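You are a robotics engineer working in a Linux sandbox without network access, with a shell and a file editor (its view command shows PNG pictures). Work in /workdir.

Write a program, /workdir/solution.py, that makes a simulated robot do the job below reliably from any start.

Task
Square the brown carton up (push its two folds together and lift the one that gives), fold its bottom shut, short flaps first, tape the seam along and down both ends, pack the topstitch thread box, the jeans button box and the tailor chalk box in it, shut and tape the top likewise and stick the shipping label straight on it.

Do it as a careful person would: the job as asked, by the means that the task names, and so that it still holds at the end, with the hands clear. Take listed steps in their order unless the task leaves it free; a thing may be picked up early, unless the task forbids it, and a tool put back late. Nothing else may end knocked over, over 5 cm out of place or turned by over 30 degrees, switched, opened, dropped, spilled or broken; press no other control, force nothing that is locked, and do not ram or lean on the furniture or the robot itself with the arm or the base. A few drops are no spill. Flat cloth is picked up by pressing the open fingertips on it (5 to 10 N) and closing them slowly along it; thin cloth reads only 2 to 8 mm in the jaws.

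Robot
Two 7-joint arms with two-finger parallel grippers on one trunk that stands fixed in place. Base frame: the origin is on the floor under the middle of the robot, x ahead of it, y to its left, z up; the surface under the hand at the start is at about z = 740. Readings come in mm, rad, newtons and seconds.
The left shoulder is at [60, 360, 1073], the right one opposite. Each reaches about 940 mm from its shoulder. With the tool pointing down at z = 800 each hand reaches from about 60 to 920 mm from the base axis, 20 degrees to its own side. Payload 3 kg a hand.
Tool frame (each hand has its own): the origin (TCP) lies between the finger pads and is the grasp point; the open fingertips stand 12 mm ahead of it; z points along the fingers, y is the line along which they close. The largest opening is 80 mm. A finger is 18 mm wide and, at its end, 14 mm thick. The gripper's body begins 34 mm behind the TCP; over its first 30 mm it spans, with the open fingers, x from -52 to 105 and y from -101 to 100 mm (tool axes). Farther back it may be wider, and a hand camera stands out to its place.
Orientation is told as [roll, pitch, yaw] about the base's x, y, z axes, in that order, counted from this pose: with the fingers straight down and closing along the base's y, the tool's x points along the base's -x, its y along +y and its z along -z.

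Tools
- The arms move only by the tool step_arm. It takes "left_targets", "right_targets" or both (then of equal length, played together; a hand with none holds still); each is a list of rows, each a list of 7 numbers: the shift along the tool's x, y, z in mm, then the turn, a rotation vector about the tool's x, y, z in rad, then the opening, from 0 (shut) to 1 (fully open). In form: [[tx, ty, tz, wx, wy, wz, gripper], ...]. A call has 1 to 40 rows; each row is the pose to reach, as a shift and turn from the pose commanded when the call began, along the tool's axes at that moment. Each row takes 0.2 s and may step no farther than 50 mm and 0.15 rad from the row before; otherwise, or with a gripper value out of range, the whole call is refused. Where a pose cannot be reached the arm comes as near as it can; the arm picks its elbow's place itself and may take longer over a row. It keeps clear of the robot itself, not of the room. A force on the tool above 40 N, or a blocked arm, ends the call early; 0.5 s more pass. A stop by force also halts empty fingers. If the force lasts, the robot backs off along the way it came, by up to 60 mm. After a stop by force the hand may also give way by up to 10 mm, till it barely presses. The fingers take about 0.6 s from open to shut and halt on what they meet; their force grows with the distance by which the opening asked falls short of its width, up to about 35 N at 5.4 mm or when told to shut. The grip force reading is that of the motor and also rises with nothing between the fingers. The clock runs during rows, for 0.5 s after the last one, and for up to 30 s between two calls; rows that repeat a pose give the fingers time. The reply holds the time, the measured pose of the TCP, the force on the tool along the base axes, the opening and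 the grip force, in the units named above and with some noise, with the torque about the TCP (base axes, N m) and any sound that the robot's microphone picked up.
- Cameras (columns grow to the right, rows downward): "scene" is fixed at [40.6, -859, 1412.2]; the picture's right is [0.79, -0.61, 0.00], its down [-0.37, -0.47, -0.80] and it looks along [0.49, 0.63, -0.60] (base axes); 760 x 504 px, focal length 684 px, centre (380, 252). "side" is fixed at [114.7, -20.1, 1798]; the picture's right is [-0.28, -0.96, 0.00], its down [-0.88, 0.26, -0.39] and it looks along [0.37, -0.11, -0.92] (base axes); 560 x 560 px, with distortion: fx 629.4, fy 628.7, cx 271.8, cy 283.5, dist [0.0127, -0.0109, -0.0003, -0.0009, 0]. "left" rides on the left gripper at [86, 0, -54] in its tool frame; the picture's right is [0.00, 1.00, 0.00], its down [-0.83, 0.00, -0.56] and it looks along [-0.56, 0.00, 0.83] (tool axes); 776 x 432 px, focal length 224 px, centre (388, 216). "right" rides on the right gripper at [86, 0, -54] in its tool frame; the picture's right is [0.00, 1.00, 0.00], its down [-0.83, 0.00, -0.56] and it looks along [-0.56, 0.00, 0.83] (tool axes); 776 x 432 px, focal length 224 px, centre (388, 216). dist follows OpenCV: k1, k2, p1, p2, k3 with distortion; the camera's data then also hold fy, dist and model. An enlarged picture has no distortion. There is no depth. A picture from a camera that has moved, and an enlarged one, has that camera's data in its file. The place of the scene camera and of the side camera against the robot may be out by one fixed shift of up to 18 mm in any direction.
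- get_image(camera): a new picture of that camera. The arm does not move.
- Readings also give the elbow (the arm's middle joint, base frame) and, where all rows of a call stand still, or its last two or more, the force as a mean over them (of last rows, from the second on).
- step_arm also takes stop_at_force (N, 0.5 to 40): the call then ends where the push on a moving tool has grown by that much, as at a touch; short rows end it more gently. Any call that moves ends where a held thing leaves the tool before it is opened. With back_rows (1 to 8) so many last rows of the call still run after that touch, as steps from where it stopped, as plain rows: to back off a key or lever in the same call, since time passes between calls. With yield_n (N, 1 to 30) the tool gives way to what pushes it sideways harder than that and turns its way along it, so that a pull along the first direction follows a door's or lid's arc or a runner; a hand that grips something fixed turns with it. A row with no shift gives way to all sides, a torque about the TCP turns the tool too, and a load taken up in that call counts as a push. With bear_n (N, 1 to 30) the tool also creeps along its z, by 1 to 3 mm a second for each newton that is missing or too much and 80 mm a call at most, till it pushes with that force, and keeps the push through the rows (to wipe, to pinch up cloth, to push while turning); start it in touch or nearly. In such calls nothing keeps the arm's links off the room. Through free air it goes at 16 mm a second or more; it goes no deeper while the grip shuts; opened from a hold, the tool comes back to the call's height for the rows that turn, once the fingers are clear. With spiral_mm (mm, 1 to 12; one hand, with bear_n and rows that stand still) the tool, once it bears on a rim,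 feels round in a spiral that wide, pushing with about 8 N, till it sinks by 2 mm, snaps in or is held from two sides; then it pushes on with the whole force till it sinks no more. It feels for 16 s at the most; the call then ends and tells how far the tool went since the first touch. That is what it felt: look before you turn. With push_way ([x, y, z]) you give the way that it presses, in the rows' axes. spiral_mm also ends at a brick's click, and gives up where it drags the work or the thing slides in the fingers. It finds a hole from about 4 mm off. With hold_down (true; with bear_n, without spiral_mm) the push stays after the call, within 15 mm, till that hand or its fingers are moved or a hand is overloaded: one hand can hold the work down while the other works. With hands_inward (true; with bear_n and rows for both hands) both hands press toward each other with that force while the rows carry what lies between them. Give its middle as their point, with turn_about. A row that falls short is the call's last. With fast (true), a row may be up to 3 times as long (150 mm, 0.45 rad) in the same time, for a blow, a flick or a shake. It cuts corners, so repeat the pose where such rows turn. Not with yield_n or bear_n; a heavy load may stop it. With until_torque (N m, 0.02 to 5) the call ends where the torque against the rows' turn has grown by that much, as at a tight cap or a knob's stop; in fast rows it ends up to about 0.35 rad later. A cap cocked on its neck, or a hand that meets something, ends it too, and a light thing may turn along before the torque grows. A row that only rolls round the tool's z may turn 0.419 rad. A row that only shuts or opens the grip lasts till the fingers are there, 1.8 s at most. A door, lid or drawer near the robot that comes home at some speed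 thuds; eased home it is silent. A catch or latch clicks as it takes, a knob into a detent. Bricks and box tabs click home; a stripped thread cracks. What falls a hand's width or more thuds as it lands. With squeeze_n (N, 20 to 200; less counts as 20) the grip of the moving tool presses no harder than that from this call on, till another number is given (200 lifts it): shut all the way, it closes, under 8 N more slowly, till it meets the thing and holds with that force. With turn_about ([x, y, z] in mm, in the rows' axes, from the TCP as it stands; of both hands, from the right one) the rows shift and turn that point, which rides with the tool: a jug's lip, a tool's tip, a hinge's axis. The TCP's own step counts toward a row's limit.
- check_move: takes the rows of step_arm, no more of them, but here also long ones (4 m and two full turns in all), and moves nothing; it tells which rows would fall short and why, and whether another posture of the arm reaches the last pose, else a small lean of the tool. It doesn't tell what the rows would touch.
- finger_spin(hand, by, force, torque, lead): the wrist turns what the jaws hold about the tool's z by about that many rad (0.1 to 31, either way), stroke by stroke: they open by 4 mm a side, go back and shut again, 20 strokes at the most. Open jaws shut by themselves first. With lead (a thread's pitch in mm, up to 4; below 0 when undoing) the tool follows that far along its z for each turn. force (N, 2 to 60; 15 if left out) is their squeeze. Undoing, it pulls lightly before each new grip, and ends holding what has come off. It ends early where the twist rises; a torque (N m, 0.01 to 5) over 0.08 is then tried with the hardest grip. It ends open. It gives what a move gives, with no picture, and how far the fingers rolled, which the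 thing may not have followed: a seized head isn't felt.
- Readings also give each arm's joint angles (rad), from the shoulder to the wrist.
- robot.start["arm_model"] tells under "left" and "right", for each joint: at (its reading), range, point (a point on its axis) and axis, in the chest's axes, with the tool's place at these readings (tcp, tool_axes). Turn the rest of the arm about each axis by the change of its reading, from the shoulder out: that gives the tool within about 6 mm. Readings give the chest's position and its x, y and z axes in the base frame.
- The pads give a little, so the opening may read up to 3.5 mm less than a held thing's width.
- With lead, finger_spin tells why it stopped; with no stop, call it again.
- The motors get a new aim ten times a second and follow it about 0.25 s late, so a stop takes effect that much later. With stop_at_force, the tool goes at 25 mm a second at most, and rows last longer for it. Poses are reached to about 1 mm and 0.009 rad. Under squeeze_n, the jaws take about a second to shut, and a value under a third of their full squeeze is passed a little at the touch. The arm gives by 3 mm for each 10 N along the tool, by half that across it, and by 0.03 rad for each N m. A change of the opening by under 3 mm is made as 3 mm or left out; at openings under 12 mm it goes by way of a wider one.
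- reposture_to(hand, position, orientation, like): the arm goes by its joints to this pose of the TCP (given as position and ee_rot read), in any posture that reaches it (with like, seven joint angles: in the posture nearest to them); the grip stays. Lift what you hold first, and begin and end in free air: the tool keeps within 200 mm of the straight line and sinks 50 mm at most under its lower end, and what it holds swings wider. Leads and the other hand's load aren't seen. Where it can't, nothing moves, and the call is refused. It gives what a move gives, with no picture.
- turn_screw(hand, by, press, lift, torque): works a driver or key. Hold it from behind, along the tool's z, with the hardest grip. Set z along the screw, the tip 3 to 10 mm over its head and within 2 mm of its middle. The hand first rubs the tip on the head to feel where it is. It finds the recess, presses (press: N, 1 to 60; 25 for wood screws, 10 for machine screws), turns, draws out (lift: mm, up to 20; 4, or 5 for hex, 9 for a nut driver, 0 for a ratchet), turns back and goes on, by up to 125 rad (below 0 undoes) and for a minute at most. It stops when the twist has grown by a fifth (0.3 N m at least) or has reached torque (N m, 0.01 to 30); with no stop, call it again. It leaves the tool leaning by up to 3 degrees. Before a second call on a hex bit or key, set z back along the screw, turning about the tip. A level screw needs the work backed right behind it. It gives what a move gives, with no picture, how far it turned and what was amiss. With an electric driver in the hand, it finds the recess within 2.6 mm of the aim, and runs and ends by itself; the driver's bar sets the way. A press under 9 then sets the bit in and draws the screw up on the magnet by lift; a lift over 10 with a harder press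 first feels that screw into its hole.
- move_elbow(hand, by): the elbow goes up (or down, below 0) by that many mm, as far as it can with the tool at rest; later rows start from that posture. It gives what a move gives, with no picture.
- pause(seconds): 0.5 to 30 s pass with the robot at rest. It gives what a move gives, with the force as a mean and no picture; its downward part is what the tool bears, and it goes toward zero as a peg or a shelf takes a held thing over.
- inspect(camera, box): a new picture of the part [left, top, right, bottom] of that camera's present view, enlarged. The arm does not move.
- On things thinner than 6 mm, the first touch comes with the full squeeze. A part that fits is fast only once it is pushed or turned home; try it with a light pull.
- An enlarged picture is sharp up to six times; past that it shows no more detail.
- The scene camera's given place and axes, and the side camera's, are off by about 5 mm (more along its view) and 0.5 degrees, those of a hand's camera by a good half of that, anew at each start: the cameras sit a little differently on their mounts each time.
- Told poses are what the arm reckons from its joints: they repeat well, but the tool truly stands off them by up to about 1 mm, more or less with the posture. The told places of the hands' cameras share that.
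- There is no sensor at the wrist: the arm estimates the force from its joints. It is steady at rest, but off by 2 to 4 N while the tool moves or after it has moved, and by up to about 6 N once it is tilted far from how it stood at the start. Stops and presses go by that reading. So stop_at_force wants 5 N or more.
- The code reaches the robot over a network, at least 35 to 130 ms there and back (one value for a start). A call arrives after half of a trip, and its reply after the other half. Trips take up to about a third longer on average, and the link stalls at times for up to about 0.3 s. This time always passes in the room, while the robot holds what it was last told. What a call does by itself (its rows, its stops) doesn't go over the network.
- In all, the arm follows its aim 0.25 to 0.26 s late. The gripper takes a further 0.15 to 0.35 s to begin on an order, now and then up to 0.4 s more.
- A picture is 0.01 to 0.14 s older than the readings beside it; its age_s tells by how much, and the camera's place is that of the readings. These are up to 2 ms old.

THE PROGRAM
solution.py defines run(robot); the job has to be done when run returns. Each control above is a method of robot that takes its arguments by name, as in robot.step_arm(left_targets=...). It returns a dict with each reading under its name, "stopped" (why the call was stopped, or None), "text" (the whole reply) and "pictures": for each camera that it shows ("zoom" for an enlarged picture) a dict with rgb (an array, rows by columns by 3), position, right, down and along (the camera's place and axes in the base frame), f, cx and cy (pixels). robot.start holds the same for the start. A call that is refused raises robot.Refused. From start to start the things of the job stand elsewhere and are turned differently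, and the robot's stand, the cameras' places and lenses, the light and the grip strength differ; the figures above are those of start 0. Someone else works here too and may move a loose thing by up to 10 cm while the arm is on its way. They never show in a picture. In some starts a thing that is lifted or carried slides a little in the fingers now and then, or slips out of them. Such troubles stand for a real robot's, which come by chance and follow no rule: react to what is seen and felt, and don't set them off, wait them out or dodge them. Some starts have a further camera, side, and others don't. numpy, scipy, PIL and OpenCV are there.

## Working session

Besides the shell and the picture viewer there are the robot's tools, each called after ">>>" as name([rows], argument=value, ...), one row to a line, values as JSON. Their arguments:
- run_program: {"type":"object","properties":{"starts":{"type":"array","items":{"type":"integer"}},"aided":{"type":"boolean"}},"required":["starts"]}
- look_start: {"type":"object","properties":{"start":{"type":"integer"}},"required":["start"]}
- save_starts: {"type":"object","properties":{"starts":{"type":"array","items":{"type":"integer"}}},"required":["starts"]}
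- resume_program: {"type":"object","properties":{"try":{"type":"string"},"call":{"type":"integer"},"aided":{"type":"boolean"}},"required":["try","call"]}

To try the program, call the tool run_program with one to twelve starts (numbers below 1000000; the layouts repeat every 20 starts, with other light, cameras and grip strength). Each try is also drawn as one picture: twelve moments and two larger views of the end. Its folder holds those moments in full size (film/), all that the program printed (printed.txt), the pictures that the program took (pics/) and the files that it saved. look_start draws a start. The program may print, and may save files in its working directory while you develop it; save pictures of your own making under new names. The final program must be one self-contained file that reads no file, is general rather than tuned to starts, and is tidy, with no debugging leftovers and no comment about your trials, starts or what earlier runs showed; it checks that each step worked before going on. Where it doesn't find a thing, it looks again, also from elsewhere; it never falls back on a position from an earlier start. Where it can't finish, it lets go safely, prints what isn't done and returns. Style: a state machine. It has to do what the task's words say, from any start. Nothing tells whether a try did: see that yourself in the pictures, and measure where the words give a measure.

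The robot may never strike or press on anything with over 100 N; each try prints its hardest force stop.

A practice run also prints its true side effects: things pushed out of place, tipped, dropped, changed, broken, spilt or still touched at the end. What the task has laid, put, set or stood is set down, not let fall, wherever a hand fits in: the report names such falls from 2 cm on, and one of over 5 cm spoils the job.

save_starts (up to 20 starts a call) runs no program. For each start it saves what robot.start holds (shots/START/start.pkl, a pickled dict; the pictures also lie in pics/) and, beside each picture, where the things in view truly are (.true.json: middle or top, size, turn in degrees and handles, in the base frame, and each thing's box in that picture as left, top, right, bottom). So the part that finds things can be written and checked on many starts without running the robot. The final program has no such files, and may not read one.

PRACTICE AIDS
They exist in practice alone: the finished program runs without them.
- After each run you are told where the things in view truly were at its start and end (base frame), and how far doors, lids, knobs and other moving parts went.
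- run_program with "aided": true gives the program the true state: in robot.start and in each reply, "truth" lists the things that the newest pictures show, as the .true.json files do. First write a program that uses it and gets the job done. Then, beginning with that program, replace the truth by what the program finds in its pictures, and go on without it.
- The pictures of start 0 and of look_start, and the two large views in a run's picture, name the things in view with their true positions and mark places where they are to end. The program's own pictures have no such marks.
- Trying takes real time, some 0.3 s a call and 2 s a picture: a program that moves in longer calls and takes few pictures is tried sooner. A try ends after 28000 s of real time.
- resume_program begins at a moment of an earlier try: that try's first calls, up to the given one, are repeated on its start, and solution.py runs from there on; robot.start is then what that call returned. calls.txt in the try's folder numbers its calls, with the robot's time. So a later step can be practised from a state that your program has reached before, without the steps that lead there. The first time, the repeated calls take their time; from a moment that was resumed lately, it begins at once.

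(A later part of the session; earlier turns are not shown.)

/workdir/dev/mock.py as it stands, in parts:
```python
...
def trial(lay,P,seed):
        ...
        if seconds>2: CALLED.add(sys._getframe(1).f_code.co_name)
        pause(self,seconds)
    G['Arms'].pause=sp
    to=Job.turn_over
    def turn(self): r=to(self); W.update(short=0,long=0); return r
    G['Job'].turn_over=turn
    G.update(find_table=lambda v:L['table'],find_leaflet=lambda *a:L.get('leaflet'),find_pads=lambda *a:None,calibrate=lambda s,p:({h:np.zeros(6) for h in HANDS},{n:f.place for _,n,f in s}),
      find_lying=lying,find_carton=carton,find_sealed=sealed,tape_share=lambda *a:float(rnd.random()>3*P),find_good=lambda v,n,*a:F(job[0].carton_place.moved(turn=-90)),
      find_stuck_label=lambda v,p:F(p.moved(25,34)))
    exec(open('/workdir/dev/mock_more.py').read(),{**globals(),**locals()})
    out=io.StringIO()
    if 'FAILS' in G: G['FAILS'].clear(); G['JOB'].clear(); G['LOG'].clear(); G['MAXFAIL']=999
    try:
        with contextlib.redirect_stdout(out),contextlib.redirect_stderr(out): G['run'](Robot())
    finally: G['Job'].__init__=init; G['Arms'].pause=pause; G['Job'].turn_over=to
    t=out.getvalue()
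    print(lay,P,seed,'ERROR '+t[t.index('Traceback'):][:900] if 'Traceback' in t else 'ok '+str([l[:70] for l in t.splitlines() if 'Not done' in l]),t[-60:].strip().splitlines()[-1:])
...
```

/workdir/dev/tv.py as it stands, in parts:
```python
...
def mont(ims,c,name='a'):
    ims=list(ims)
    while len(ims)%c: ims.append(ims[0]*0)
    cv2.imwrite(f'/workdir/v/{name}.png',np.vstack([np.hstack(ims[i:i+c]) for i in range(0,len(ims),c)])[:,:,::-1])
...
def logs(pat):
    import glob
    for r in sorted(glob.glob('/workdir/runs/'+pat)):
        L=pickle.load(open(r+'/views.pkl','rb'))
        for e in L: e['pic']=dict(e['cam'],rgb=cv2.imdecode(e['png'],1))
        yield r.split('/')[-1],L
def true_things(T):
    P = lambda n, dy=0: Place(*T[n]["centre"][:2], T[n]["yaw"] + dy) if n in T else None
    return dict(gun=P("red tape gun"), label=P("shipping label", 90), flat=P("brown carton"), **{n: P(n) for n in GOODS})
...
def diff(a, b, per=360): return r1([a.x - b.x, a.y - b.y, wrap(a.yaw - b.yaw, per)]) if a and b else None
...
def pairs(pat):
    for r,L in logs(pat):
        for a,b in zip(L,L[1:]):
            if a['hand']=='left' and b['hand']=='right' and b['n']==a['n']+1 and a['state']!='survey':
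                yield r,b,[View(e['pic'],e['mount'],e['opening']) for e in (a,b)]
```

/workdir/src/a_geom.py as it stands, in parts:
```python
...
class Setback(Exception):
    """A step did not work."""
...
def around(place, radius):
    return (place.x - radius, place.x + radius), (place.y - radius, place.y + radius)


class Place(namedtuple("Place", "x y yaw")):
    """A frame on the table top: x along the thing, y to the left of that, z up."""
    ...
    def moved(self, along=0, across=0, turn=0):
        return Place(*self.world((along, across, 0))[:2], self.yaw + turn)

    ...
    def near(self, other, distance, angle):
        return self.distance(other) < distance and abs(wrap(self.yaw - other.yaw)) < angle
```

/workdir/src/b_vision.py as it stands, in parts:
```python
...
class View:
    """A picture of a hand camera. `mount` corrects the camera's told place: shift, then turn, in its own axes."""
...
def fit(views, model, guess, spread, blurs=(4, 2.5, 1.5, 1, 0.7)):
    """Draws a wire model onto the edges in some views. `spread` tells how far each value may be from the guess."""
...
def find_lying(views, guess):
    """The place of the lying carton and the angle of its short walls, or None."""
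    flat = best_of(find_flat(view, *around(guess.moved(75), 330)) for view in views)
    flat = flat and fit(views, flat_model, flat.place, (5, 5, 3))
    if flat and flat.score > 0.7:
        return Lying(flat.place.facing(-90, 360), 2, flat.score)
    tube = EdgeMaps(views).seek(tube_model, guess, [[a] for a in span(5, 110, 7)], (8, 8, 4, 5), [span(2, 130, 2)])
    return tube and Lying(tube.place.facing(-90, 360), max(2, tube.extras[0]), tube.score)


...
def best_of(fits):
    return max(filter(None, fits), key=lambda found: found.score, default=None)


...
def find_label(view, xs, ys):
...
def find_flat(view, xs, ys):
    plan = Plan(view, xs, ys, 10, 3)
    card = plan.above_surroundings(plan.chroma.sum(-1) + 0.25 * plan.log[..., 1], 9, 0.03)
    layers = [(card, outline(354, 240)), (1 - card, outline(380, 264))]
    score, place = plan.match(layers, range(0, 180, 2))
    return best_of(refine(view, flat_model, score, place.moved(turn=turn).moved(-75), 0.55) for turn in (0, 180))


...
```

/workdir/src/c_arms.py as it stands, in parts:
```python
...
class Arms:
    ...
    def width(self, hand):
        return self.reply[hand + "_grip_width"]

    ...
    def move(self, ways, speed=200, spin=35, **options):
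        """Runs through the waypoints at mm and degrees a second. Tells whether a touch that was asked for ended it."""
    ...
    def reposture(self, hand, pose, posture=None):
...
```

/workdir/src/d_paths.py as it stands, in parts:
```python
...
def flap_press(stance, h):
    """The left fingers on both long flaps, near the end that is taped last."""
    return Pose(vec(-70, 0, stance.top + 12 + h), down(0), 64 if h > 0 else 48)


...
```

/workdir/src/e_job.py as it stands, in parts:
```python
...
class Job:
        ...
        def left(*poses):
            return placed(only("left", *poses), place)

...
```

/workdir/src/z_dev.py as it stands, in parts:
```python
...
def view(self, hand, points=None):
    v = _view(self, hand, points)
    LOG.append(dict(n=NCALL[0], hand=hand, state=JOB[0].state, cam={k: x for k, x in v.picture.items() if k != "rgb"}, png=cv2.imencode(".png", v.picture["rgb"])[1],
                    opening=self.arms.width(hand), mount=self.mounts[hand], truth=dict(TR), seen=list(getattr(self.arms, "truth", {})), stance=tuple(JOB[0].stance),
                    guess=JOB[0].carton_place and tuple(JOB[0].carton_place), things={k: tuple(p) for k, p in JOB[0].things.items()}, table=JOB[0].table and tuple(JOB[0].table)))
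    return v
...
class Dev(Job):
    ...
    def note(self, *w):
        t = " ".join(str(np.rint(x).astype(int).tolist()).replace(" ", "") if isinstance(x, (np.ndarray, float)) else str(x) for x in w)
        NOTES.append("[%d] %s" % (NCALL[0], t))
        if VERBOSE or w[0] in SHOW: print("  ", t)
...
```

>>> run_program(starts=[14])

```text
start 14: the program ran to its end; ended at 391 s after 90 calls; force stops 0; side effects: none; picture: runs/075_start14/film.png
truly, at the start (base frame, mm): brown carton middle [561.0, -190.0, 742.0], turned -69.0 degrees; topstitch thread box middle [540.0, 276.0, 757.0], turned 171.0 degrees; brown carton inside top [519.0, -206.0, 818.0], turned -69.0 degrees; jeans button box middle [565.0, 9.0, 755.0], turned 25.0 degrees; tailor chalk box middle [594.0, 120.0, 752.0], turned -63.0 degrees; shipping label middle [806.0, 13.0, 815.0], turned -99.0 degrees; label feeder middle [832.0, 9.0, 777.0], turned -99.0 degrees; brown carton front bottom flap middle [478.0, -222.0, 742.0], turned to 0.0 degrees (shut 90.0, open 0.0); brown carton left bottom flap middle [469.0, -187.0, 748.0], turned to 0.0 degrees (shut 90.0, open 0.0); brown carton back bottom flap middle [531.0, -362.0, 751.0], turned to 0.0 degrees (shut 90.0, open 0.0); brown carton left wall middle [549.0, -157.0, 748.0], turned to 2.0 degrees (shut 90.0, open 0.0); brown carton back wall middle [614.0, -330.0, 751.0], turned to 178.0 degrees (shut 90.0, open 0.0); brown carton left top flap middle [628.0, -127.0, 748.0], turned to 0.0 degrees (shut 90.0, open 0.0); brown carton right bottom flap middle [547.0, -393.0, 744.0], turned to -0.0 degrees (shut 90.0, open 0.0); brown carton right wall middle [627.0, -363.0, 744.0], turned to 2.0 degrees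 (shut 90.0, open 0.0); brown carton front top flap middle [644.0, -159.0, 742.0], turned to 0.0 degrees (shut 90.0, open 0.0)
truly, at the end (base frame, mm): brown carton middle [561.0, -190.0, 742.0], turned -69.0 degrees; topstitch thread box middle [540.0, 276.0, 757.0], turned 171.0 degrees; brown carton inside top [519.0, -206.0, 818.0], turned -69.0 degrees; jeans button box middle [565.0, 9.0, 755.0], turned 25.0 degrees; tailor chalk box middle [594.0, 120.0, 752.0], turned -63.0 degrees; shipping label middle [806.0, 13.0, 815.0], turned -99.0 degrees; brown carton back bottom flap middle [531.0, -362.0, 751.0], turned to 0.0 degrees (shut 90.0, open 0.0); brown carton right bottom flap middle [547.0, -393.0, 744.0], turned to -0.0 degrees (shut 90.0, open 0.0); brown carton back wall middle [614.0, -330.0, 751.0], turned to 178.0 degrees (shut 90.0, open 0.0); red tape gun middle [685.0, -535.0, 769.0], turned 5.0 degrees; brown carton front bottom flap middle [478.0, -222.0, 742.0], turned to 0.0 degrees (shut 90.0, open 0.0); brown carton back top flap middle [697.0, -299.0, 751.0], turned to 0.0 degrees (shut 90.0, open 0.0); brown carton left bottom flap middle [469.0, -187.0, 748.0], turned to 0.0 degrees (shut 90.0, open 0.0); brown carton left wall middle [549.0, -157.0, 748.0], turned to 2.0 degrees (shut 90.0, open 0.0)
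truly, parts that move: brown carton front bottom flap turns from 90 (shut) to 0 (open) degrees: 0 at the start, 0 to 0 on the way, 0 at the end; brown carton left bottom flap turns from 90 (shut) to 0 (open) degrees: 0 at the start, 0 to 0 on the way, 0 at the end; brown carton back bottom flap turns from 90 (shut) to 0 (open) degrees: 0 at the start, 0 to 0 on the way, 0 at the end; brown carton left wall turns from 90 (shut) to 0 (open) degrees: 2 at the start, 2 to 2 on the way, 2 at the end; brown carton back wall turns from 90 (shut) to 0 (open) degrees: 178 at the start, 178 to 178 on the way, 178 at the end; brown carton left top flap turns from 90 (shut) to 0 (open) degrees: 0 at the start, 0 to 0 on the way, 0 at the end; brown carton right bottom flap turns from 90 (shut) to 0 (open) degrees: -0 at the start, -0 to -0 on the way, -0 at the end; brown carton right wall turns from 90 (shut) to 0 (open) degrees: 2 at the start, 2 to 2 on the way, 2 at the end
(490, -272, 19) 104.0 None [[-0.8,0.2,0.2,2.4,0.6,0.3,-1.3],[-0.6,0.4,0.1,1.7,0.8,2.0,0.7],[-0.3,0.5,0.3,1.9,1.0,1.5,0.6],[-0.5,-0.2,0.1,2.6,0.9,1.8,0.2],[-0.7,-0.2,-0.1,2.9,0.7,1.7,-0.5],[-0.6,-0.4,-0.1]]
(490, -272, 19) 104.0 -0.6 [[-0.8,0.2,0.2,2.4,0.6,0.3,-1.3],[-0.6,0.4,0.1,1.7,0.8,2.0,0.7],[-0.1,0.5,-0.5,1.7,0.9,2.2,0.6],[0.2,0.5,-0.4,1.8,1.2,1.7,0.5],[0.1,-0.2,-0.5,2.6,0.8,1.7,0.3],[-0.0,-0.3,-0.8,2.9,0.6,1.6,-0.4],[-0.0,-0.6,-0.6]]
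(490, -272, 19) 104.0 -1.2 [[-0.9,0.2,0.2,2.4,0.6,0.3,-1.3],[-0.6,0.4,0.1,1.7,0.8,2.0,0.7],[0.2,0.6,-1.0,1.7,1.1,2.3,0.5],[0.6,0.7,-0.8,1.8,1.4,1.9,0.5],[0.6,-0.3,-1.0,2.6,0.8,1.5,0.4],[0.4,-0.6,-1.2,2.9,0.4,1.5,-0.2],[0.2,-0.8,-0.9]]
(490, -272, 19) 179.0 None [[-0.8,0.4,-0.1,2.1,0.6,0.5,-1.4],[-0.4,0.3,-0.1,1.6,0.9,2.2,0.8],[-0.2,0.4,0.1,1.8,1.1,1.7,0.7],[-0.3,-0.3,-0.1,2.6,0.9,1.8,0.4],[-0.4,-0.5,-0.4,2.9,0.7,1.9,-0.3],[-0.4,-0.6,-0.3]]
(490, -272, 19) 179.0 -1.2 [[-0.7,0.4,-0.1,2.1,0.6,0.5,-1.4],[-0.4,0.3,-0.2,1.6,0.9,2.2,0.8],[0.3,0.6,-1.1,1.6,1.2,2.5,0.6],[0.7,0.6,-1.0,1.8,1.4,2.1,0.6],[0.7,-0.7,-1.0,2.6,0.6,1.5,0.7],[0.3,-1.0,-1.2,2.9,0.3,1.5,0.2],[0.3,-1.0,-0.9]]
(480, -290, 18) 104.0 None [[-0.5,0.1,-0.1,2.7,0.8,0.3,-1.5],[-0.5,0.4,-0.0,1.7,0.8,2.0,0.7],[-0.3,0.5,0.2,1.9,1.0,1.6,0.5],[-0.4,-0.2,-0.0,2.6,0.9,1.8,0.2],[-0.6,-0.2,-0.3,2.9,0.6,1.7,-0.5],[-0.6,-0.5,-0.2]]
(480, -290, 18) 104.0 -1.2 [[-0.5,0.1,-0.2,2.7,0.9,0.3,-1.5],[-0.4,0.4,-0.2,1.7,0.8,2.1,0.6],[0.2,0.6,-1.0,1.7,1.1,2.4,0.4],[0.6,0.7,-0.8,1.9,1.4,2.0,0.4],[0.6,-0.4,-1.1,2.7,0.7,1.5,0.4],[0.3,-0.7,-1.3,2.9,0.3,1.5,-0.1],[0.2,-0.8,-1.0]]
(540, -260, 18) 104.0 -1.2 [[-0.8,0.4,0.2,2.1,0.3,0.4,-1.0],[-0.5,0.5,0.1,1.6,0.8,2.0,0.8],[0.3,0.8,-1.1,1.5,1.3,2.4,0.6],[0.6,0.9,-0.9,1.6,1.6,2.1,0.5],[1.4,0.3,-1.8,2.5,1.1,1.9,0.1],[1.5,0.3,-2.1,2.8,0.9,1.9,-0.6],[1.6,0.6,-2.2]]
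(490, -270, 28) 104.0 -1.2 [[-0.8,0.2,0.1,2.4,0.6,0.3,-1.3],[-0.5,0.6,0.1,1.5,0.7,2.1,0.7],[0.3,0.9,-1.1,1.4,1.2,2.6,0.4],[0.7,0.8,-1.0,1.7,1.5,2.2,0.4],[1.3,0.4,-1.7,2.4,0.9,2.1,-0.1],[1.2,0.2,-1.9,2.7,0.7,1.9,-0.7],[1.4,0.5,-2.1]]
END t=391 calls=90 fails=[]
```

```bash
cd /workdir; dev/sub <<'E'
@@ d_paths
<<<<
TAPE_CUT = ((-124, -42, 36), (-165, -45, 30))
====
TAPE_CUT = ((-124, -42, 36), (-165, -45, 30))
TAPE_POSTURE = (-0.1, 0.5, -0.5, 1.7, 0.9, 2.2, 0.6)    # the elbow out, which turns the shoulder away from the handle
>>>>
@@ e_job
<<<<
        arms.move(left(flap_press(stance, 110), flap_press(stance, 50)))
====
        arms.reposture("right", arms.aim["right"], TAPE_POSTURE)
        arms.move(left(flap_press(stance, 110), flap_press(stance, 50)))
>>>>
E
cat > dev/t35.py <<'E'
exec(open('/workdir/dev/tv.py').read())
for r,e,views in pairs(sys.argv[1]):
    if e['state'] not in('place_flat','square_up'): continue
    T=e['truth']; t=true_things(T)['flat']; a=T.get('right wall',{}).get('now')
    if a is not None and a>20: continue
    g=Place(*e['things']['flat'])
    fs=[find_flat(v,*around(g.moved(75),330)) for v in views]
    f=best_of(fs); f2=f and fit(views,flat_model,f.place,(5,5,3))
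    print(r,e['n'],a,[x and (diff(x.place,t),round(x.score,2)) for x in fs],f2 and (diff(f2.place,t),round(f2.score,2)))
E
python3 dev/t35.py '072*'
```

```text
072_start14 52 2.0 [([0.3, -0.6, -0.5], 0.91), ([3.3, 0.5, 0.0], 0.95)] ([0.1, -0.7, -0.3], 0.73)
072_start14 64 2.0 [([0.5, -0.4, -0.4], 0.94), ([3.6, 0.5, 0.0], 0.91)] ([0.6, -0.1, -0.4], 0.67)
072_start18 37 2.0 [([-1.4, 0.5, -0.0], 0.9), ([-0.7, 0.7, -0.2], 0.94)] ([-1.0, 0.6, -0.1], 0.92)
072_start18 49 2.0 [([-1.3, 1.2, 0.3], 0.93), ([-1.2, 0.6, 0.2], 0.94)] ([-1.3, 0.9, 0.2], 0.92)
072_start41 37 2.0 [([-0.2, -0.3, 0.3], 0.85), ([-0.2, -0.0, 0.3], 0.91)] ([-0.2, -0.1, 0.3], 0.87)
072_start41 49 2.0 [([0.3, 0.6, -0.3], 0.92), ([0.1, 0.2, -0.4], 0.93)] ([0.2, 0.4, -0.3], 0.92)
072_start43 36 2.0 [([1.1, -0.7, 0.1], 0.95), ([-1.5, -0.7, 0.0], 0.96)] ([1.0, -0.7, 0.1], 0.73)
072_start43 48 2.0 [([1.8, -0.6, 0.4], 0.95), ([-2.2, -1.3, 0.4], 0.86)] ([-2.1, -0.2, 0.4], 0.68)
072_start43 67 2.0 [([1.4, -0.1, -0.4], 0.94), ([-1.6, 0.2, -0.4], 0.92)] ([1.3, -0.3, -0.4], 0.71)
072_start44 35 None [([-0.1, 1.0, 0.2], 0.9), ([0.9, 0.4, 0.0], 0.92)] ([0.5, 0.6, 0.1], 0.88)
072_start45 35 2.0 [([1.5, -3.3, -0.4], 0.92), ([-0.2, -1.0, -0.4], 0.93)] ([-0.0, -2.0, -0.5], 0.77)
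072_start45 47 2.0 [([0.9, -2.8, -0.1], 0.89), ([-0.6, -0.4, 0.1], 0.93)] ([0.2, -1.9, 0.0], 0.78)
072_start46 35 2.0 [([-1.2, 0.9, 0.6], 0.9), ([0.6, -0.8, 0.3], 0.93)] ([-0.4, -0.3, 0.5], 0.8)
072_start46 47 2.0 [([-1.0, 1.2, 0.2], 0.91), ([0.8, -0.7, -0.2], 0.94)] ([-0.2, 0.0, 0.0], 0.81)
072_start49 37 2.0 [([0.4, -0.7, 0.2], 0.94), ([0.3, -0.1, 0.2], 0.9)] ([0.4, -0.4, 0.2], 0.92)
072_start49 63 2.0 [([-0.2, -1.3, -0.1], 0.95), ([0.3, -0.5, 0.0], 0.93)] ([0.0, -0.8, -0.0], 0.91)
072_start49 75 2.0 [([0.3, -1.1, -0.2], 0.83), ([0.5, -0.0, -0.2], 0.91)] ([0.4, -0.4, -0.2], 0.86)
```

```bash
cd /workdir; sed -i 's/if a is not None and a>20: continue/if a is None or a<3 or (a>80 and "072" not in r): continue/' dev/t35.py; python3 dev/t35.py '0[67]*' 2>&1 | tail -22
```

```text
072_start14 85 90.2 [None, None] None
072_start18 70 90.2 [([0.0, -145.7, -179.8], 0.44), None] ([-0.0, -145.5, -179.8], 0.37)
072_start41 70 90.1 [None, None] None
072_start43 88 90.0 [None, None] None
072_start45 68 90.1 [None, None] None
072_start46 68 90.4 [None, None] None
072_start49 96 90.4 [None, None] None
```

```bash
cd /workdir; sed -i 's/if flat and flat.score > 0.7:/if flat and flat.score > 0.62:/' src/b_vision.py; grep -h lifted runs/072*/notes.txt; python3 - <<'E'
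exec(open('/workdir/dev/tv.py').read())
ims=[]
for r,L in logs('072_start4[139]'):
    E=[e for e in L if e['state']=='label' and e['hand']=='left']
    ims+= [cv2.resize(e['pic']['rgb'],(582,324)) for e in E[-2:]]
mont(ims[:4],2)
E
```

```text
[410] lifted 3 
[406] lifted 3 
[416] lifted 4 
```

View /workdir/v/a.png

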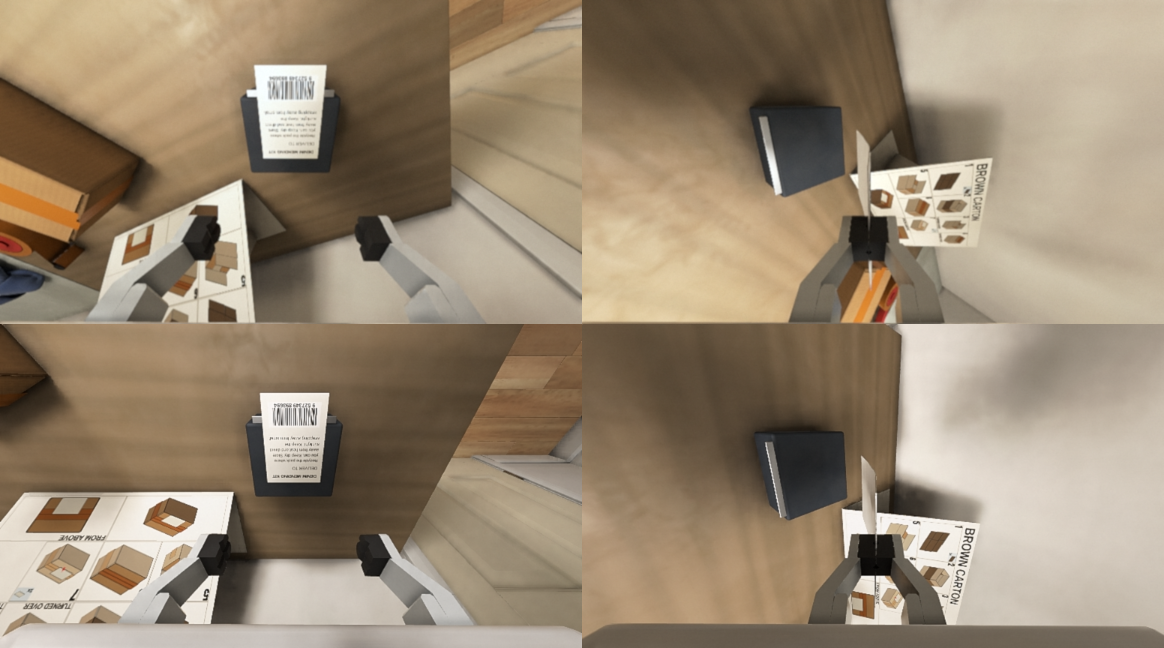

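```bash
cd /workdir; dev/sub <<'E'
@@ e_job
<<<<
        self.note("lifted", self.arms.width("left") * 10, self.cameras.view("left") and "")
====
        self.note("lifted", self.arms.width("left") * 10)
        if find_label(self.cameras.view("left"), *around(place, 120)):
            raise Setback("the label stayed on its feeder")
>>>>
E
python3 - <<'E'
exec(open('/workdir/dev/tv.py').read())
for r,L in logs('072_start4[139]'):
    E=[e for e in L if e['state']=='label' and e['hand']=='left']
    for e in E[-2:]:
        f=find_label(View(e['pic'],e['mount'],e['opening']),*around(Place(*e['things']['label']),120)); print(r,e['n'],f and f.score)
E
cat dev/mock_more.py; sed -i 's/find_stuck_label=lambda/find_label=lambda *a:None,find_stuck_label=lambda/' dev/mock.py; dev/build maxfail=4;  python3 dev/mock.py 7,0,0 11,0.01,1
```

```text
072_start41 399 0.9786471724510193
072_start41 410 0.6440146565437317
072_start43 395 0.9944285750389099
072_start43 406 0.6794782876968384
072_start49 405 0.9838859438896179
072_start49 416 None

7 0.0 0 ok [] ['[433] return_gunEND t=0 calls=441 fails=[]']
11 0.01 1 ok [] ["END t=0 calls=919 fails=['place_flat', 'turn_over']"]
```

```bash
cd /workdir; dev/sub <<'E'
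@@ e_job
<<<<
        if find_label(self.cameras.view("left"), *around(place, 120)):
====
        found = find_label(self.cameras.view("left"), *around(place, 120))
        if found and found.score > 0.8 and found.place.near(place, 15, 10):
>>>>
E
dev/build maxfail=4;  python3 dev/mock.py 7,0,0
```

```text
7 0.0 0 ok [] ['[433] return_gunEND t=0 calls=441 fails=[]']
```

>>> run_program(starts=[14,18,45,50,51,52,53,55,56,57], aided=true)

```text
start 14: the program ran to its end; ended at 883 s after 430 calls; force stops 0; side effects: none; picture: runs/076_start14/film.png
truly, at the start (base frame, mm): brown carton middle [561.0, -190.0, 742.0], turned -69.0 degrees; topstitch thread box middle [540.0, 276.0, 757.0], turned 171.0 degrees; brown carton inside top [519.0, -206.0, 818.0], turned -69.0 degrees; jeans button box middle [565.0, 9.0, 755.0], turned 25.0 degrees; tailor chalk box middle [594.0, 120.0, 752.0], turned -63.0 degrees; shipping label middle [806.0, 13.0, 815.0], turned -99.0 degrees; label feeder middle [832.0, 9.0, 777.0], turned -99.0 degrees; brown carton front bottom flap middle [478.0, -222.0, 742.0], turned to 0.0 degrees (shut 90.0, open 0.0); brown carton left bottom flap middle [469.0, -187.0, 748.0], turned to 0.0 degrees (shut 90.0, open 0.0); brown carton back bottom flap middle [531.0, -362.0, 751.0], turned to 0.0 degrees (shut 90.0, open 0.0); brown carton left wall middle [549.0, -157.0, 748.0], turned to 2.0 degrees (shut 90.0, open 0.0); brown carton back wall middle [614.0, -330.0, 751.0], turned to 178.0 degrees (shut 90.0, open 0.0); brown carton left top flap middle [628.0, -127.0, 748.0], turned to 0.0 degrees (shut 90.0, open 0.0); brown carton right bottom flap middle [547.0, -393.0, 744.0], turned to -0.0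 degrees (shut 90.0, open 0.0); brown carton right wall middle [627.0, -363.0, 744.0], turned to 2.0 degrees (shut 90.0, open 0.0); brown carton front top flap middle [644.0, -159.0, 742.0], turned to 0.0 degrees (shut 90.0, open 0.0)
truly, at the end (base frame, mm): brown carton middle [572.0, -351.0, 792.0], turned -161.0 degrees; topstitch thread box middle [545.0, -281.0, 761.0], turned -71.0 degrees; brown carton inside top [547.0, -279.0, 748.0], turned -161.0 degrees; jeans button box middle [543.0, -281.0, 817.0], turned -71.0 degrees; tailor chalk box middle [544.0, -280.0, 790.0], turned 109.0 degrees; shipping label middle [806.0, 13.0, 815.0], turned -99.0 degrees; brown carton right top flap middle [473.0, -303.0, 836.0], turned to 95.4 degrees (shut 90.0, open 0.0); brown carton front top flap middle [559.0, -315.0, 843.0], turned to 90.3 degrees (shut 90.0, open 0.0); brown carton right wall middle [438.0, -317.0, 792.0], turned to 87.5 degrees (shut 90.0, open 0.0); brown carton back top flap middle [528.0, -245.0, 843.0], turned to 90.4 degrees (shut 90.0, open 0.0)
truly, parts that move: brown carton front bottom flap turns from 90 (shut) to 0 (open) degrees: 0 at the start, 0 to 90.5 on the way, 90.1 at the end; brown carton left bottom flap turns from 90 (shut) to 0 (open) degrees: 0 at the start, 0 to 163.1 on the way, 92.8 at the end; brown carton back bottom flap turns from 90 (shut) to 0 (open) degrees: 0 at the start, -2.2 to 90.5 on the way, 90.1 at the end; brown carton left wall turns from 90 (shut) to 0 (open) degrees: 2 at the start, 2 to 134.9 on the way, 87.5 at the end; brown carton back wall turns from 90 (shut) to 0 (open) degrees: 178 at the start, 45.1 to 178 on the way, 92.5 at the end; brown carton left top flap turns from 90 (shut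) to 0 (open) degrees: 0 at the start, 0 to 159.1 on the way, 93.5 at the end; brown carton right bottom flap turns from 90 (shut) to 0 (open) degrees: -0 at the start, -0 to 163.3 on the way, 93 at the end; brown carton right wall turns from 90 (shut) to 0 (open) degrees: 2 at the start, 2 to 134.9 on the way, 87.5 at the end
[0] survey   table [441.0, -823.0, 0.0] leaflet [921.0, -245.0, -2.0]
   err [3.7 1.6 1.2]
[17] park_gun grip 35.0 [29] place_flat lying [562, -191, -69, 2]    drag to [600.0, -230.0, -105.0]
[38] lying [605, -228, -104, 2] [46] square_up[59] lying [606, -228, -104, 90] [67] stand_up   work place [540.0, -260.0, 18.0]
[76] short_flaps[86][92] long_flaps[104][114][120] tape <r> <rr> <r> <rrrrrrr> <r> <r> <rr> <s>[158]   tape 100 100 100
[168] turn_over   work place [540.0, -270.0, 18.0]
[183] flare[194][200] pack[211]   [221] MOVED topstitch thread box [540.0, 276.0, 757.0] [582.0, 236.0, 757.0] 170.0 0
   [222] MOVED topstitch thread box [582.0, 236.0, 757.0] [597.0, 222.0, 757.0] 169.0 0
pack: the fingers missed the topstitch thread box
[230]   packed topstitch thread box [-2,-1,0] -90
[256]   packed tailor chalk box [0,2,0] 90
[278]   packed jeans button box [5,-2,0] 89
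[300][300] short_flaps[309]   carton [551.7, -271.3, -91.9] [-2, 91, 93, -42, -35] s0.64 err [3.2, 0.2, -0.1, 5.7]
[315] long_flaps[326][336]   carton [544.8, -278.8, 19.3] [-1, 103, 100, 50, 50] s0.77 err [2.8, 0.7, 0.2, 1.1]
[342] tape <r> <rr> <r> <rrrrrrr> <r> <r> <rr> <s>[380]   tape 100 100 100
[390] labellabel: reposture_to was refused: it found no way there; nothing moved
[401]label: reposture_to was refused: it found no way there; nothing moved
[411]label: reposture_to was refused: it found no way there; nothing moved
[421]Traceback (most recent call last):
  File "solution.py", line 797, in reposture
    reply = self.call("reposture_to", hand=hand, position=pose.p.tolist(),
                      orientation=Rotation.from_matrix(pose.R @ down(0)).as_euler("xyz").tolist(),
                      like=[float(q) for q in posture or upright_posture(hand, pose)])
  File "solution.py", line 1855, in call
    r = _call(self, control, **a)
  File "solution.py", line 702, in call
    raise Refusal(f"{control} was refused: {refusal}") from None
<run_path>.Refusal: reposture_to was refused: it found no way there; nothing moved
stopped
END t=883 calls=430 fails=['pack', 'label', 'label', 'label', 'label']

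start 18: the program ran to its end; ended at 881 s after 425 calls; force stops 0; side effects: none; picture: runs/076_start18/film.png
truly, at the start (base frame, mm): brown carton middle [346.0, -50.0, 742.0], turned -87.0 degrees; topstitch thread box middle [487.0, 326.0, 757.0], turned 90.0 degrees; brown carton inside top [301.0, -53.0, 818.0], turned -87.0 degrees; jeans button box middle [377.0, 271.0, 755.0], turned -122.0 degrees; tailor chalk box middle [394.0, 134.0, 752.0], turned 82.0 degrees; shipping label middle [596.0, 195.0, 815.0], turned -79.0 degrees; carton leaflet middle [733.0, -147.0, 873.0], turned -94.0 degrees; brown carton back top flap middle [442.0, -195.0, 751.0], turned to 0.0 degrees (shut 90.0, open 0.0); label feeder middle [621.0, 200.0, 777.0], turned -79.0 degrees; brown carton front top flap middle [435.0, -46.0, 742.0], turned to 0.0 degrees (shut 90.0, open 0.0); brown carton left top flap middle [429.0, -11.0, 748.0], turned to 0.0 degrees (shut 90.0, open 0.0); brown carton back wall middle [354.0, -200.0, 751.0], turned to 178.0 degrees (shut 90.0, open 0.0); brown carton left wall middle [344.0, -15.0, 748.0], turned to 2.0 degrees (shut 90.0, open 0.0)
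truly, at the end (base frame, mm): brown carton middle [486.0, -344.0, 792.0], turned -152.0 degrees; topstitch thread box middle [445.0, -277.0, 760.0], turned -62.0 degrees; brown carton inside top [450.0, -276.0, 748.0], turned -152.0 degrees; jeans button box middle [443.0, -275.0, 816.0], turned 118.0 degrees; tailor chalk box middle [446.0, -278.0, 789.0], turned -61.0 degrees; shipping label middle [459.0, -230.0, 845.0], turned -63.0 degrees; brown carton front top flap middle [468.0, -310.0, 843.0], turned to 90.4 degrees (shut 90.0, open 0.0); brown carton right top flap middle [382.0, -312.0, 835.0], turned to 95.6 degrees (shut 90.0, open 0.0); red tape gun middle [515.0, -474.0, 769.0], turned 3.0 degrees; brown carton back top flap middle [426.0, -245.0, 843.0], turned to 90.4 degrees (shut 90.0, open 0.0); brown carton left top flap middle [513.0, -244.0, 835.0], turned to 95.7 degrees (shut 90.0, open 0.0); brown carton right wall middle [349.0, -331.0, 792.0], turned to 87.7 degrees (shut 90.0, open 0.0); brown carton front bottom flap middle [468.0, -310.0, 742.0], turned to 90.0 degrees (shut 90.0, open 0.0); brown carton left wall middle [546.0, -224.0, 792.0], turned to 87.7 degrees (shut 90.0, open 0.0); brown carton back wall middle [408.0, -211.0, 792.0], turned to 92.3 degrees (shut 90.0, open 0.0); label feeder middle [621.0, 200.0, 777.0], turned -79.0 degrees
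truly, parts that move: brown carton back top flap turns from 90 (shut) to 0 (open) degrees: 0 at the start, -74.1 to 90.5 on the way, 90.4 at the end; brown carton front top flap turns from 90 (shut) to 0 (open) degrees: 0 at the start, -72.4 to 90.5 on the way, 90.4 at the end; brown carton left top flap turns from 90 (shut) to 0 (open) degrees: 0 at the start, 0 to 163.1 on the way, 95.7 at the end; brown carton back wall turns from 90 (shut) to 0 (open) degrees: 178 at the start, 45 to 178 on the way, 92.3 at the end; brown carton left wall turns from 90 (shut) to 0 (open) degrees: 2 at the start, 2 to 135 on the way, 87.7 at the end; brown carton back bottom flap turns from 90 (shut) to 0 (open) degrees: 0 at the start, -2 to 90.5 on the way, 90 at the end; brown carton right top flap turns from 90 (shut) to 0 (open) degrees: -0 at the start, -0.2 to 162.5 on the way, 95.6 at the end; brown carton right wall turns from 90 (shut) to 0 (open) degrees: 2 at the start, 2 to 135 on the way, 87.7 at the end
[0] survey   table [246.0, -736.0, 0.0] leaflet [642.0, -130.0, -4.0]
   err [1.6 0.6 0.3]
[20] park_gun grip 22.4 [32] place_flat lying [345, -49, -87, 2]    drag to [470.0, -150.0, -90.0]
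[41] lying [469, -149, -90, 2] [49] square_up[62] lying [470, -149, -90, 90] [70] stand_up   work place [480.0, -290.0, 18.0]
[79] short_flaps[89][95] long_flaps[107][117][123] tape <r> <rr> <r> <r> <rrrrrr> <r> <r> <rs>[159]   tape 100 100 100
[169] turn_over   work place [470.0, -270.0, 22.5]
[184] flare[195][201] pack[212]   packed topstitch thread box [1,-2,0] -90
[235]   packed tailor chalk box [3,8,0] -89
[257]   packed jeans button box [5,3,0] -88
[279][279] short_flaps[288][294] long_flaps[305][315][321] tape <r> <rr> <r> <rrrrrr> <r> <r> <rr> <s>[359]   tape 100 100 100
[369] label[394] press_label   label [34,36,0] -2 99
   label [33,36,0] -2 99
[417] return_gunEND t=880 calls=425 fails=[]

start 45: the program ran to its end; ended at 949 s after 465 calls; force stops 0; side effects: none; picture: runs/076_start45/film.png
truly, at the start (base frame, mm): brown carton middle [434.0, -121.0, 742.0], turned -110.0 degrees; topstitch thread box middle [316.0, 88.0, 757.0], turned 5.0 degrees; brown carton inside top [392.0, -106.0, 818.0], turned -110.0 degrees; jeans button box middle [504.0, 209.0, 755.0], turned -3.0 degrees; tailor chalk box middle [340.0, 180.0, 752.0], turned -8.0 degrees; shipping label middle [512.0, 93.0, 815.0], turned -80.0 degrees; label feeder middle [537.0, 98.0, 777.0], turned -80.0 degrees; brown carton back top flap middle [466.0, -293.0, 751.0], turned to 0.0 degrees (shut 90.0, open 0.0); brown carton back wall middle [382.0, -262.0, 751.0], turned to 178.0 degrees (shut 90.0, open 0.0); brown carton right top flap middle [450.0, -324.0, 744.0], turned to -0.0 degrees (shut 90.0, open 0.0); brown carton front top flap middle [518.0, -152.0, 742.0], turned to 0.0 degrees (shut 90.0, open 0.0); brown carton right wall middle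 [370.0, -295.0, 744.0], turned to 2.0 degrees (shut 90.0, open 0.0); brown carton left top flap middle [526.0, -118.0, 748.0], turned to 0.0 degrees (shut 90.0, open 0.0); brown carton left wall middle [446.0, -89.0, 748.0], turned to 2.0 degrees (shut 90.0, open 0.0); brown carton back bottom flap middle [299.0, -231.0, 751.0], turned to 0.0 degrees (shut 90.0, open 0.0); brown carton front bottom flap middle [351.0, -91.0, 742.0], turned to 0.0 degrees (shut 90.0, open 0.0)
truly, at the end (base frame, mm): brown carton middle [494.0, -352.0, 792.0], turned -161.0 degrees; topstitch thread box middle [466.0, -284.0, 760.0], turned -71.0 degrees; jeans button box middle [465.0, -281.0, 816.0], turned -71.0 degrees; tailor chalk box middle [466.0, -279.0, 789.0], turned -72.0 degrees; shipping label middle [487.0, -236.0, 845.0], turned -70.0 degrees; red tape gun middle [526.0, -597.0, 769.0], turned 3.0 degrees; brown carton front top flap middle [481.0, -316.0, 843.0], turned to 90.4 degrees (shut 90.0, open 0.0); brown carton right top flap middle [396.0, -303.0, 835.0], turned to 96.4 degrees (shut 90.0, open 0.0); label feeder middle [537.0, 98.0, 777.0], turned -80.0 degrees; brown carton right wall middle [360.0, -316.0, 792.0], turned to 87.6 degrees (shut 90.0, open 0.0); brown carton left top flap middle [536.0, -257.0, 836.0], turned to 94.7 degrees (shut 90.0, open 0.0); brown carton back top flap middle [451.0, -245.0, 843.0], turned to 90.5 degrees (shut 90.0, open 0.0); brown carton front bottom flap middle [481.0, -316.0, 742.0], turned to 90.0 degrees (shut 90.0, open 0.0)
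truly, parts that move: brown carton back top flap turns from 90 (shut) to 0 (open) degrees: 0 at the start, -74.7 to 90.5 on the way, 90.5 at the end; brown carton back wall turns from 90 (shut) to 0 (open) degrees: 178 at the start, 45 to 178 on the way, 92.4 at the end; brown carton right top flap turns from 90 (shut) to 0 (open) degrees: -0 at the start, -0 to 164 on the way, 96.4 at the end; brown carton front top flap turns from 90 (shut) to 0 (open) degrees: 0 at the start, -74 to 90.5 on the way, 90.4 at the end; brown carton right wall turns from 90 (shut) to 0 (open) degrees: 2 at the start, 2 to 135 on the way, 87.6 at the end; brown carton left top flap turns from 90 (shut) to 0 (open) degrees: 0 at the start, 0 to 161.6 on the way, 94.7 at the end; brown carton left wall turns from 90 (shut) to 0 (open) degrees: 2 at the start, 2 to 135 on the way, 87.6 at the end; brown carton back bottom flap turns from 90 (shut) to 0 (open) degrees: 0 at the start, -2.1 to 90.5 on the way, 90 at the end
[0] survey   table [243.0, -826.0, 0.0] leaflet [703.0, -272.0, -8.0]
   err [0.9 2.2 0.4]
[18] park_gun grip 25.5 [30] place_flat lying [435, -123, -111, 2]    drag to [460.0, -190.0, -80.0]
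[39] lying [454, -191, -81, 2] [47] square_up[60] lying [455, -195, -82, 90] [68] stand_up   work place [490.0, -270.0, 18.0]
[77] short_flaps[87][93] long_flaps[105][115][121] tape <r> <rr> <r> <rrrrrrr> <r> <r> <rr> <s>[159]   tape 100 100 100
[169] turn_over   work place [490.0, -270.0, 18.0]
[184] flare[195][201] pack[212]   packed topstitch thread box [1,0,0] 90
[235]   packed tailor chalk box [5,3,0] 89
[257]   [272] MOVED jeans button box [504.0, 209.0, 755.0] [464.0, 248.0, 755.0] -3.0 0
pack: the jeans button box had to be slid free first
[279]   packed jeans button box [2,1,0] 90
[301][301] short_flaps[310][316] long_flapslong_flaps: the fingers missed the carton
[329][345]   carton [491.6, -271.3, 17.9] [-3, 95, 93, -10, -41] s0.71 err [0.6, -3.3, -0.6, 2.6]
[355][361] tape <r> <rr> <r> <rrrrrr> <r> <r> <rrsr> <s>[399]   tape 100 100 100
[409] label[434] press_label   label [36,34,0] 0 99
   label [36,34,0] 0 99
[457] return_gunEND t=949 calls=465 fails=['pack', 'long_flaps']

start 50: the program ran to its end; ended at 634 s after 305 calls; force stops 4, the hardest at 86 N; side effects: kit carton left top is still touched; picture: runs/076_start50/film.png
truly, at the start (base frame, mm): brown carton middle [500.0, -113.0, 742.0], turned -85.0 degrees; topstitch thread box middle [535.0, 148.0, 757.0], turned 100.0 degrees; brown carton inside top [456.0, -117.0, 818.0], turned -85.0 degrees; jeans button box middle [437.0, 77.0, 755.0], turned 135.0 degrees; tailor chalk box middle [547.0, 289.0, 752.0], turned 53.0 degrees; shipping label middle [644.0, 224.0, 815.0], turned -88.0 degrees; label feeder middle [670.0, 225.0, 777.0], turned -88.0 degrees; brown carton back top flap middle [601.0, -255.0, 751.0], turned to 0.0 degrees (shut 90.0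, open 0.0); brown carton right top flap middle [600.0, -290.0, 744.0], turned to -0.0 degrees (shut 90.0, open 0.0); brown carton back wall middle [513.0, -262.0, 751.0], turned to 178.0 degrees (shut 90.0, open 0.0); brown carton right wall middle [516.0, -298.0, 744.0], turned to 2.0 degrees (shut 90.0, open 0.0); brown carton front top flap middle [589.0, -106.0, 742.0], turned to 0.0 degrees (shut 90.0, open 0.0); brown carton back bottom flap middle [424.0, -270.0, 751.0], turned to 0.0 degrees (shut 90.0, open 0.0); brown carton left top flap middle [582.0, -71.0, 748.0], turned to 0.0 degrees (shut 90.0, open 0.0); brown carton right bottom flap middle [431.0, -304.0, 744.0], turned to -0.0 degrees (shut 90.0, open 0.0); brown carton left wall middle [498.0, -78.0, 748.0], turned to 2.0 degrees (shut 90.0, open 0.0)
truly, at the end (base frame, mm): brown carton middle [571.0, -292.0, 792.0], turned -92.0 degrees; topstitch thread box middle [494.0, -127.0, 757.0], turned -6.0 degrees; brown carton inside top [494.0, -289.0, 748.0], turned -92.0 degrees; jeans button box middle [437.0, 77.0, 755.0], turned 135.0 degrees; tailor chalk box middle [547.0, 289.0, 752.0], turned 53.0 degrees; shipping label middle [644.0, 224.0, 815.0], turned -88.0 degrees; brown carton left top flap middle [498.0, -180.0, 877.0], turned to 1.1 degrees (shut 90.0, open 0.0); brown carton left wall middle [498.0, -180.0, 792.0], turned to 87.8 degrees (shut 90.0, open 0.0); brown carton left bottom flap middle [498.0, -218.0, 748.0], turned to 92.9 degrees (shut 90.0, open 0.0); brown carton back top flap middle [392.0, -290.0, 872.0], turned to -41.3 degrees (shut 90.0, open 0.0); brown carton front top flap middle [595.0, -293.0, 872.0], turned to -40.7 degrees (shut 90.0, open 0.0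); brown carton back wall middle [417.0, -291.0, 792.0], turned to 92.2 degrees (shut 90.0, open 0.0); brown carton front bottom flap middle [532.0, -290.0, 742.0], turned to 90.4 degrees (shut 90.0, open 0.0); brown carton back bottom flap middle [455.0, -293.0, 742.0], turned to 90.3 degrees (shut 90.0, open 0.0); brown carton right bottom flap middle [490.0, -365.0, 747.0], turned to 91.8 degrees (shut 90.0, open 0.0); brown carton right top flap middle [490.0, -403.0, 877.0], turned to 0.2 degrees (shut 90.0, open 0.0)
truly, parts that move: brown carton back top flap turns from 90 (shut) to 0 (open) degrees: 0 at the start, -74.4 to 5.6 on the way, -41.3 at the end; brown carton right top flap turns from 90 (shut) to 0 (open) degrees: -0 at the start, -0 to 0.3 on the way, 0.2 at the end; brown carton back wall turns from 90 (shut) to 0 (open) degrees: 178 at the start, 45 to 178 on the way, 92.2 at the end; brown carton right wall turns from 90 (shut) to 0 (open) degrees: 2 at the start, 2 to 135 on the way, 87.8 at the end; brown carton front top flap turns from 90 (shut) to 0 (open) degrees: 0 at the start, -73.3 to 4.8 on the way, -40.7 at the end; brown carton back bottom flap turns from 90 (shut) to 0 (open) degrees: 0 at the start, -2 to 90.5 on the way, 90.3 at the end; brown carton left top flap turns from 90 (shut) to 0 (open) degrees: 0 at the start, -0.3 to 2.3 on the way, 1.1 at the end; brown carton right bottom flap turns from 90 (shut) to 0 (open) degrees: -0 at the start, -0 to 162.6 on the way, 91.8 at the end
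rr> <r> <rrrrrr> <r> <r> <rr> <s>[161]   tape 100 100 100
[171] turn_over   work place [490.0, -270.0, 18.0]
[186] flare[197][203] pack[214]   [229] SLID topstitch thread box [[-60, -18, 191]] w 29.5
   [229] ['heard: thud', 'stopped in row 14 (left hand): the held thing left the tool; the commanded pose is now the measured one']
       ([495.7, -147.6, 978.5], [0.9, 0.6, -0.9], [0.75, 0.45, 0.2, 1.72, -0.42, 0.99, -1.47]) ([421.8, -550.0, 1120.2], [1.2, 0.6, -1.0], [-0.47, -0.44, -0.0, 2.39, -0.02, 1.22, -0.47])
pack: what the hand held slipped out
[235]   [250] ['stopped in row 4 (left hand): the force on the tool passed its limit at 67 N (the readings are from after the ']
       ([496.1, -126.7, 880.8], [1.2, 2.0, -0.1], [0.87, 0.55, -0.03, 1.81, 0.02, 0.78, 0.71]) ([421.8, -550.2, 1121.0], [0.7, 1.8, 0.0], [-0.48, -0.44, -0.0, 2.39, -0.01, 1.23, -0.48])
pack: the arm was stopped
[256]   [268] ['stopped in row 4 (left hand): the force on the tool passed its limit at 57 N (the readings are from after the ']
       ([494.3, -125.3, 880.9], [1.6, -0.6, 3.4], [0.86, 0.54, -0.02, 1.82, 0.02, 0.78, 0.72]) ([421.7, -550.1, 1120.9], [0.1, 1.5, 0.5], [-0.47, -0.44, -0.01, 2.39, -0.02, 1.23, -0.47])
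pack: the arm was stopped
[274]   [286] ['stopped in row 3 (left hand): the force on the tool passed its limit at 71 N (the readings are from after the ']
       ([495.5, -134.8, 879.3], [1.5, -0.7, 2.2], [0.86, 0.55, -0.01, 1.82, 0.03, 0.73, 0.7]) ([421.7, -550.6, 1120.4], [1.9, 1.2, 1.2], [-0.48, -0.44, -0.0, 2.39, -0.01, 1.23, -0.47])
pack: the arm was stopped
[292]   [304] ['stopped in row 3 (left hand): the force on the tool passed its limit at 86 N (the readings are from after the ']
       ([494.5, -126.4, 880.8], [1.1, 1.2, 1.2], [0.86, 0.54, -0.02, 1.82, 0.01, 0.78, 0.72]) ([421.8, -549.7, 1120.2], [0.9, 1.2, 0.0], [-0.48, -0.44, -0.0, 2.39, -0.02, 1.23, -0.47])
Traceback (most recent call last):
  File "solution.py", line 1716, in grip_good
    self.slide_good(name, np.empty((0, 3)))
    ~~~~~~~~~~~~~~~^^^^^^^^^^^^^^^^^^^^^^^^
  File "solution.py", line 1763, in slide_good
    self.arms.move(placed(only("left", shifted(press, 30 * Z)), place))
    ~~~~~~~~~~~~~~^^^^^^^^^^^^^^^^^^^^^^^^^^^^^^^^^^^^^^^^^^^^^^^^^^^^^
  File "solution.py", line 763, in move
    raise Setback("the arm was stopped" if reply["stopped"] else "a pose was out of reach")
<run_path>.Setback: the arm was stopped
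stopped
END t=634 calls=305 fails=['pack', 'pack', 'pack', 'pack', 'pack']

start 51: the program ran to its end; ended at 899 s after 426 calls; force stops 0; side effects: none; picture: runs/076_start51/film.png
truly, at the start (base frame, mm): brown carton middle [439.0, -85.0, 742.0], turned 7.0 degrees; topstitch thread box middle [520.0, 358.0, 757.0], turned 53.0 degrees; brown carton inside top [444.0, -129.0, 818.0], turned 7.0 degrees; jeans button box middle [312.0, 310.0, 755.0], turned -33.0 degrees; tailor chalk box middle [402.0, 216.0, 752.0], turned -90.0 degrees; shipping label middle [605.0, 178.0, 815.0], turned -103.0 degrees; brown carton back bottom flap middle [598.0, -155.0, 751.0], turned to 0.0 degrees (shut 90.0, open 0.0); brown carton back wall middle [588.0, -67.0, 751.0], turned to 178.0 degrees (shut 90.0, open 0.0); carton leaflet middle [816.0, -162.0, 873.0], turned -92.0 degrees; brown carton back top flap middle [577.0, 21.0, 751.0], turned to 0.0 degrees (shut 90.0, open 0.0); brown carton front bottom flap middle [450.0, -173.0, 742.0], turned to 0.0 degrees (shut 90.0, open 0.0); brown carton right top flap middle [612.0, 22.0, 744.0], turned to -0.0 degrees (shut 90.0, open 0.0); label feeder middle [630.0, 172.0, 777.0], turned -103.0 degrees; brown carton left bottom flap middle [414.0, -174.0, 748.0], turned to 0.0 degrees (shut 90.0, open 0.0); brown carton left wall middle [404.0, -89.0, 748.0], turned to 2.0 degrees (shut 90.0, open 0.0); brown carton front top flap middle [428.0, 3.0, 742.0], turned to 0.0 degrees (shut 90.0, open 0.0)
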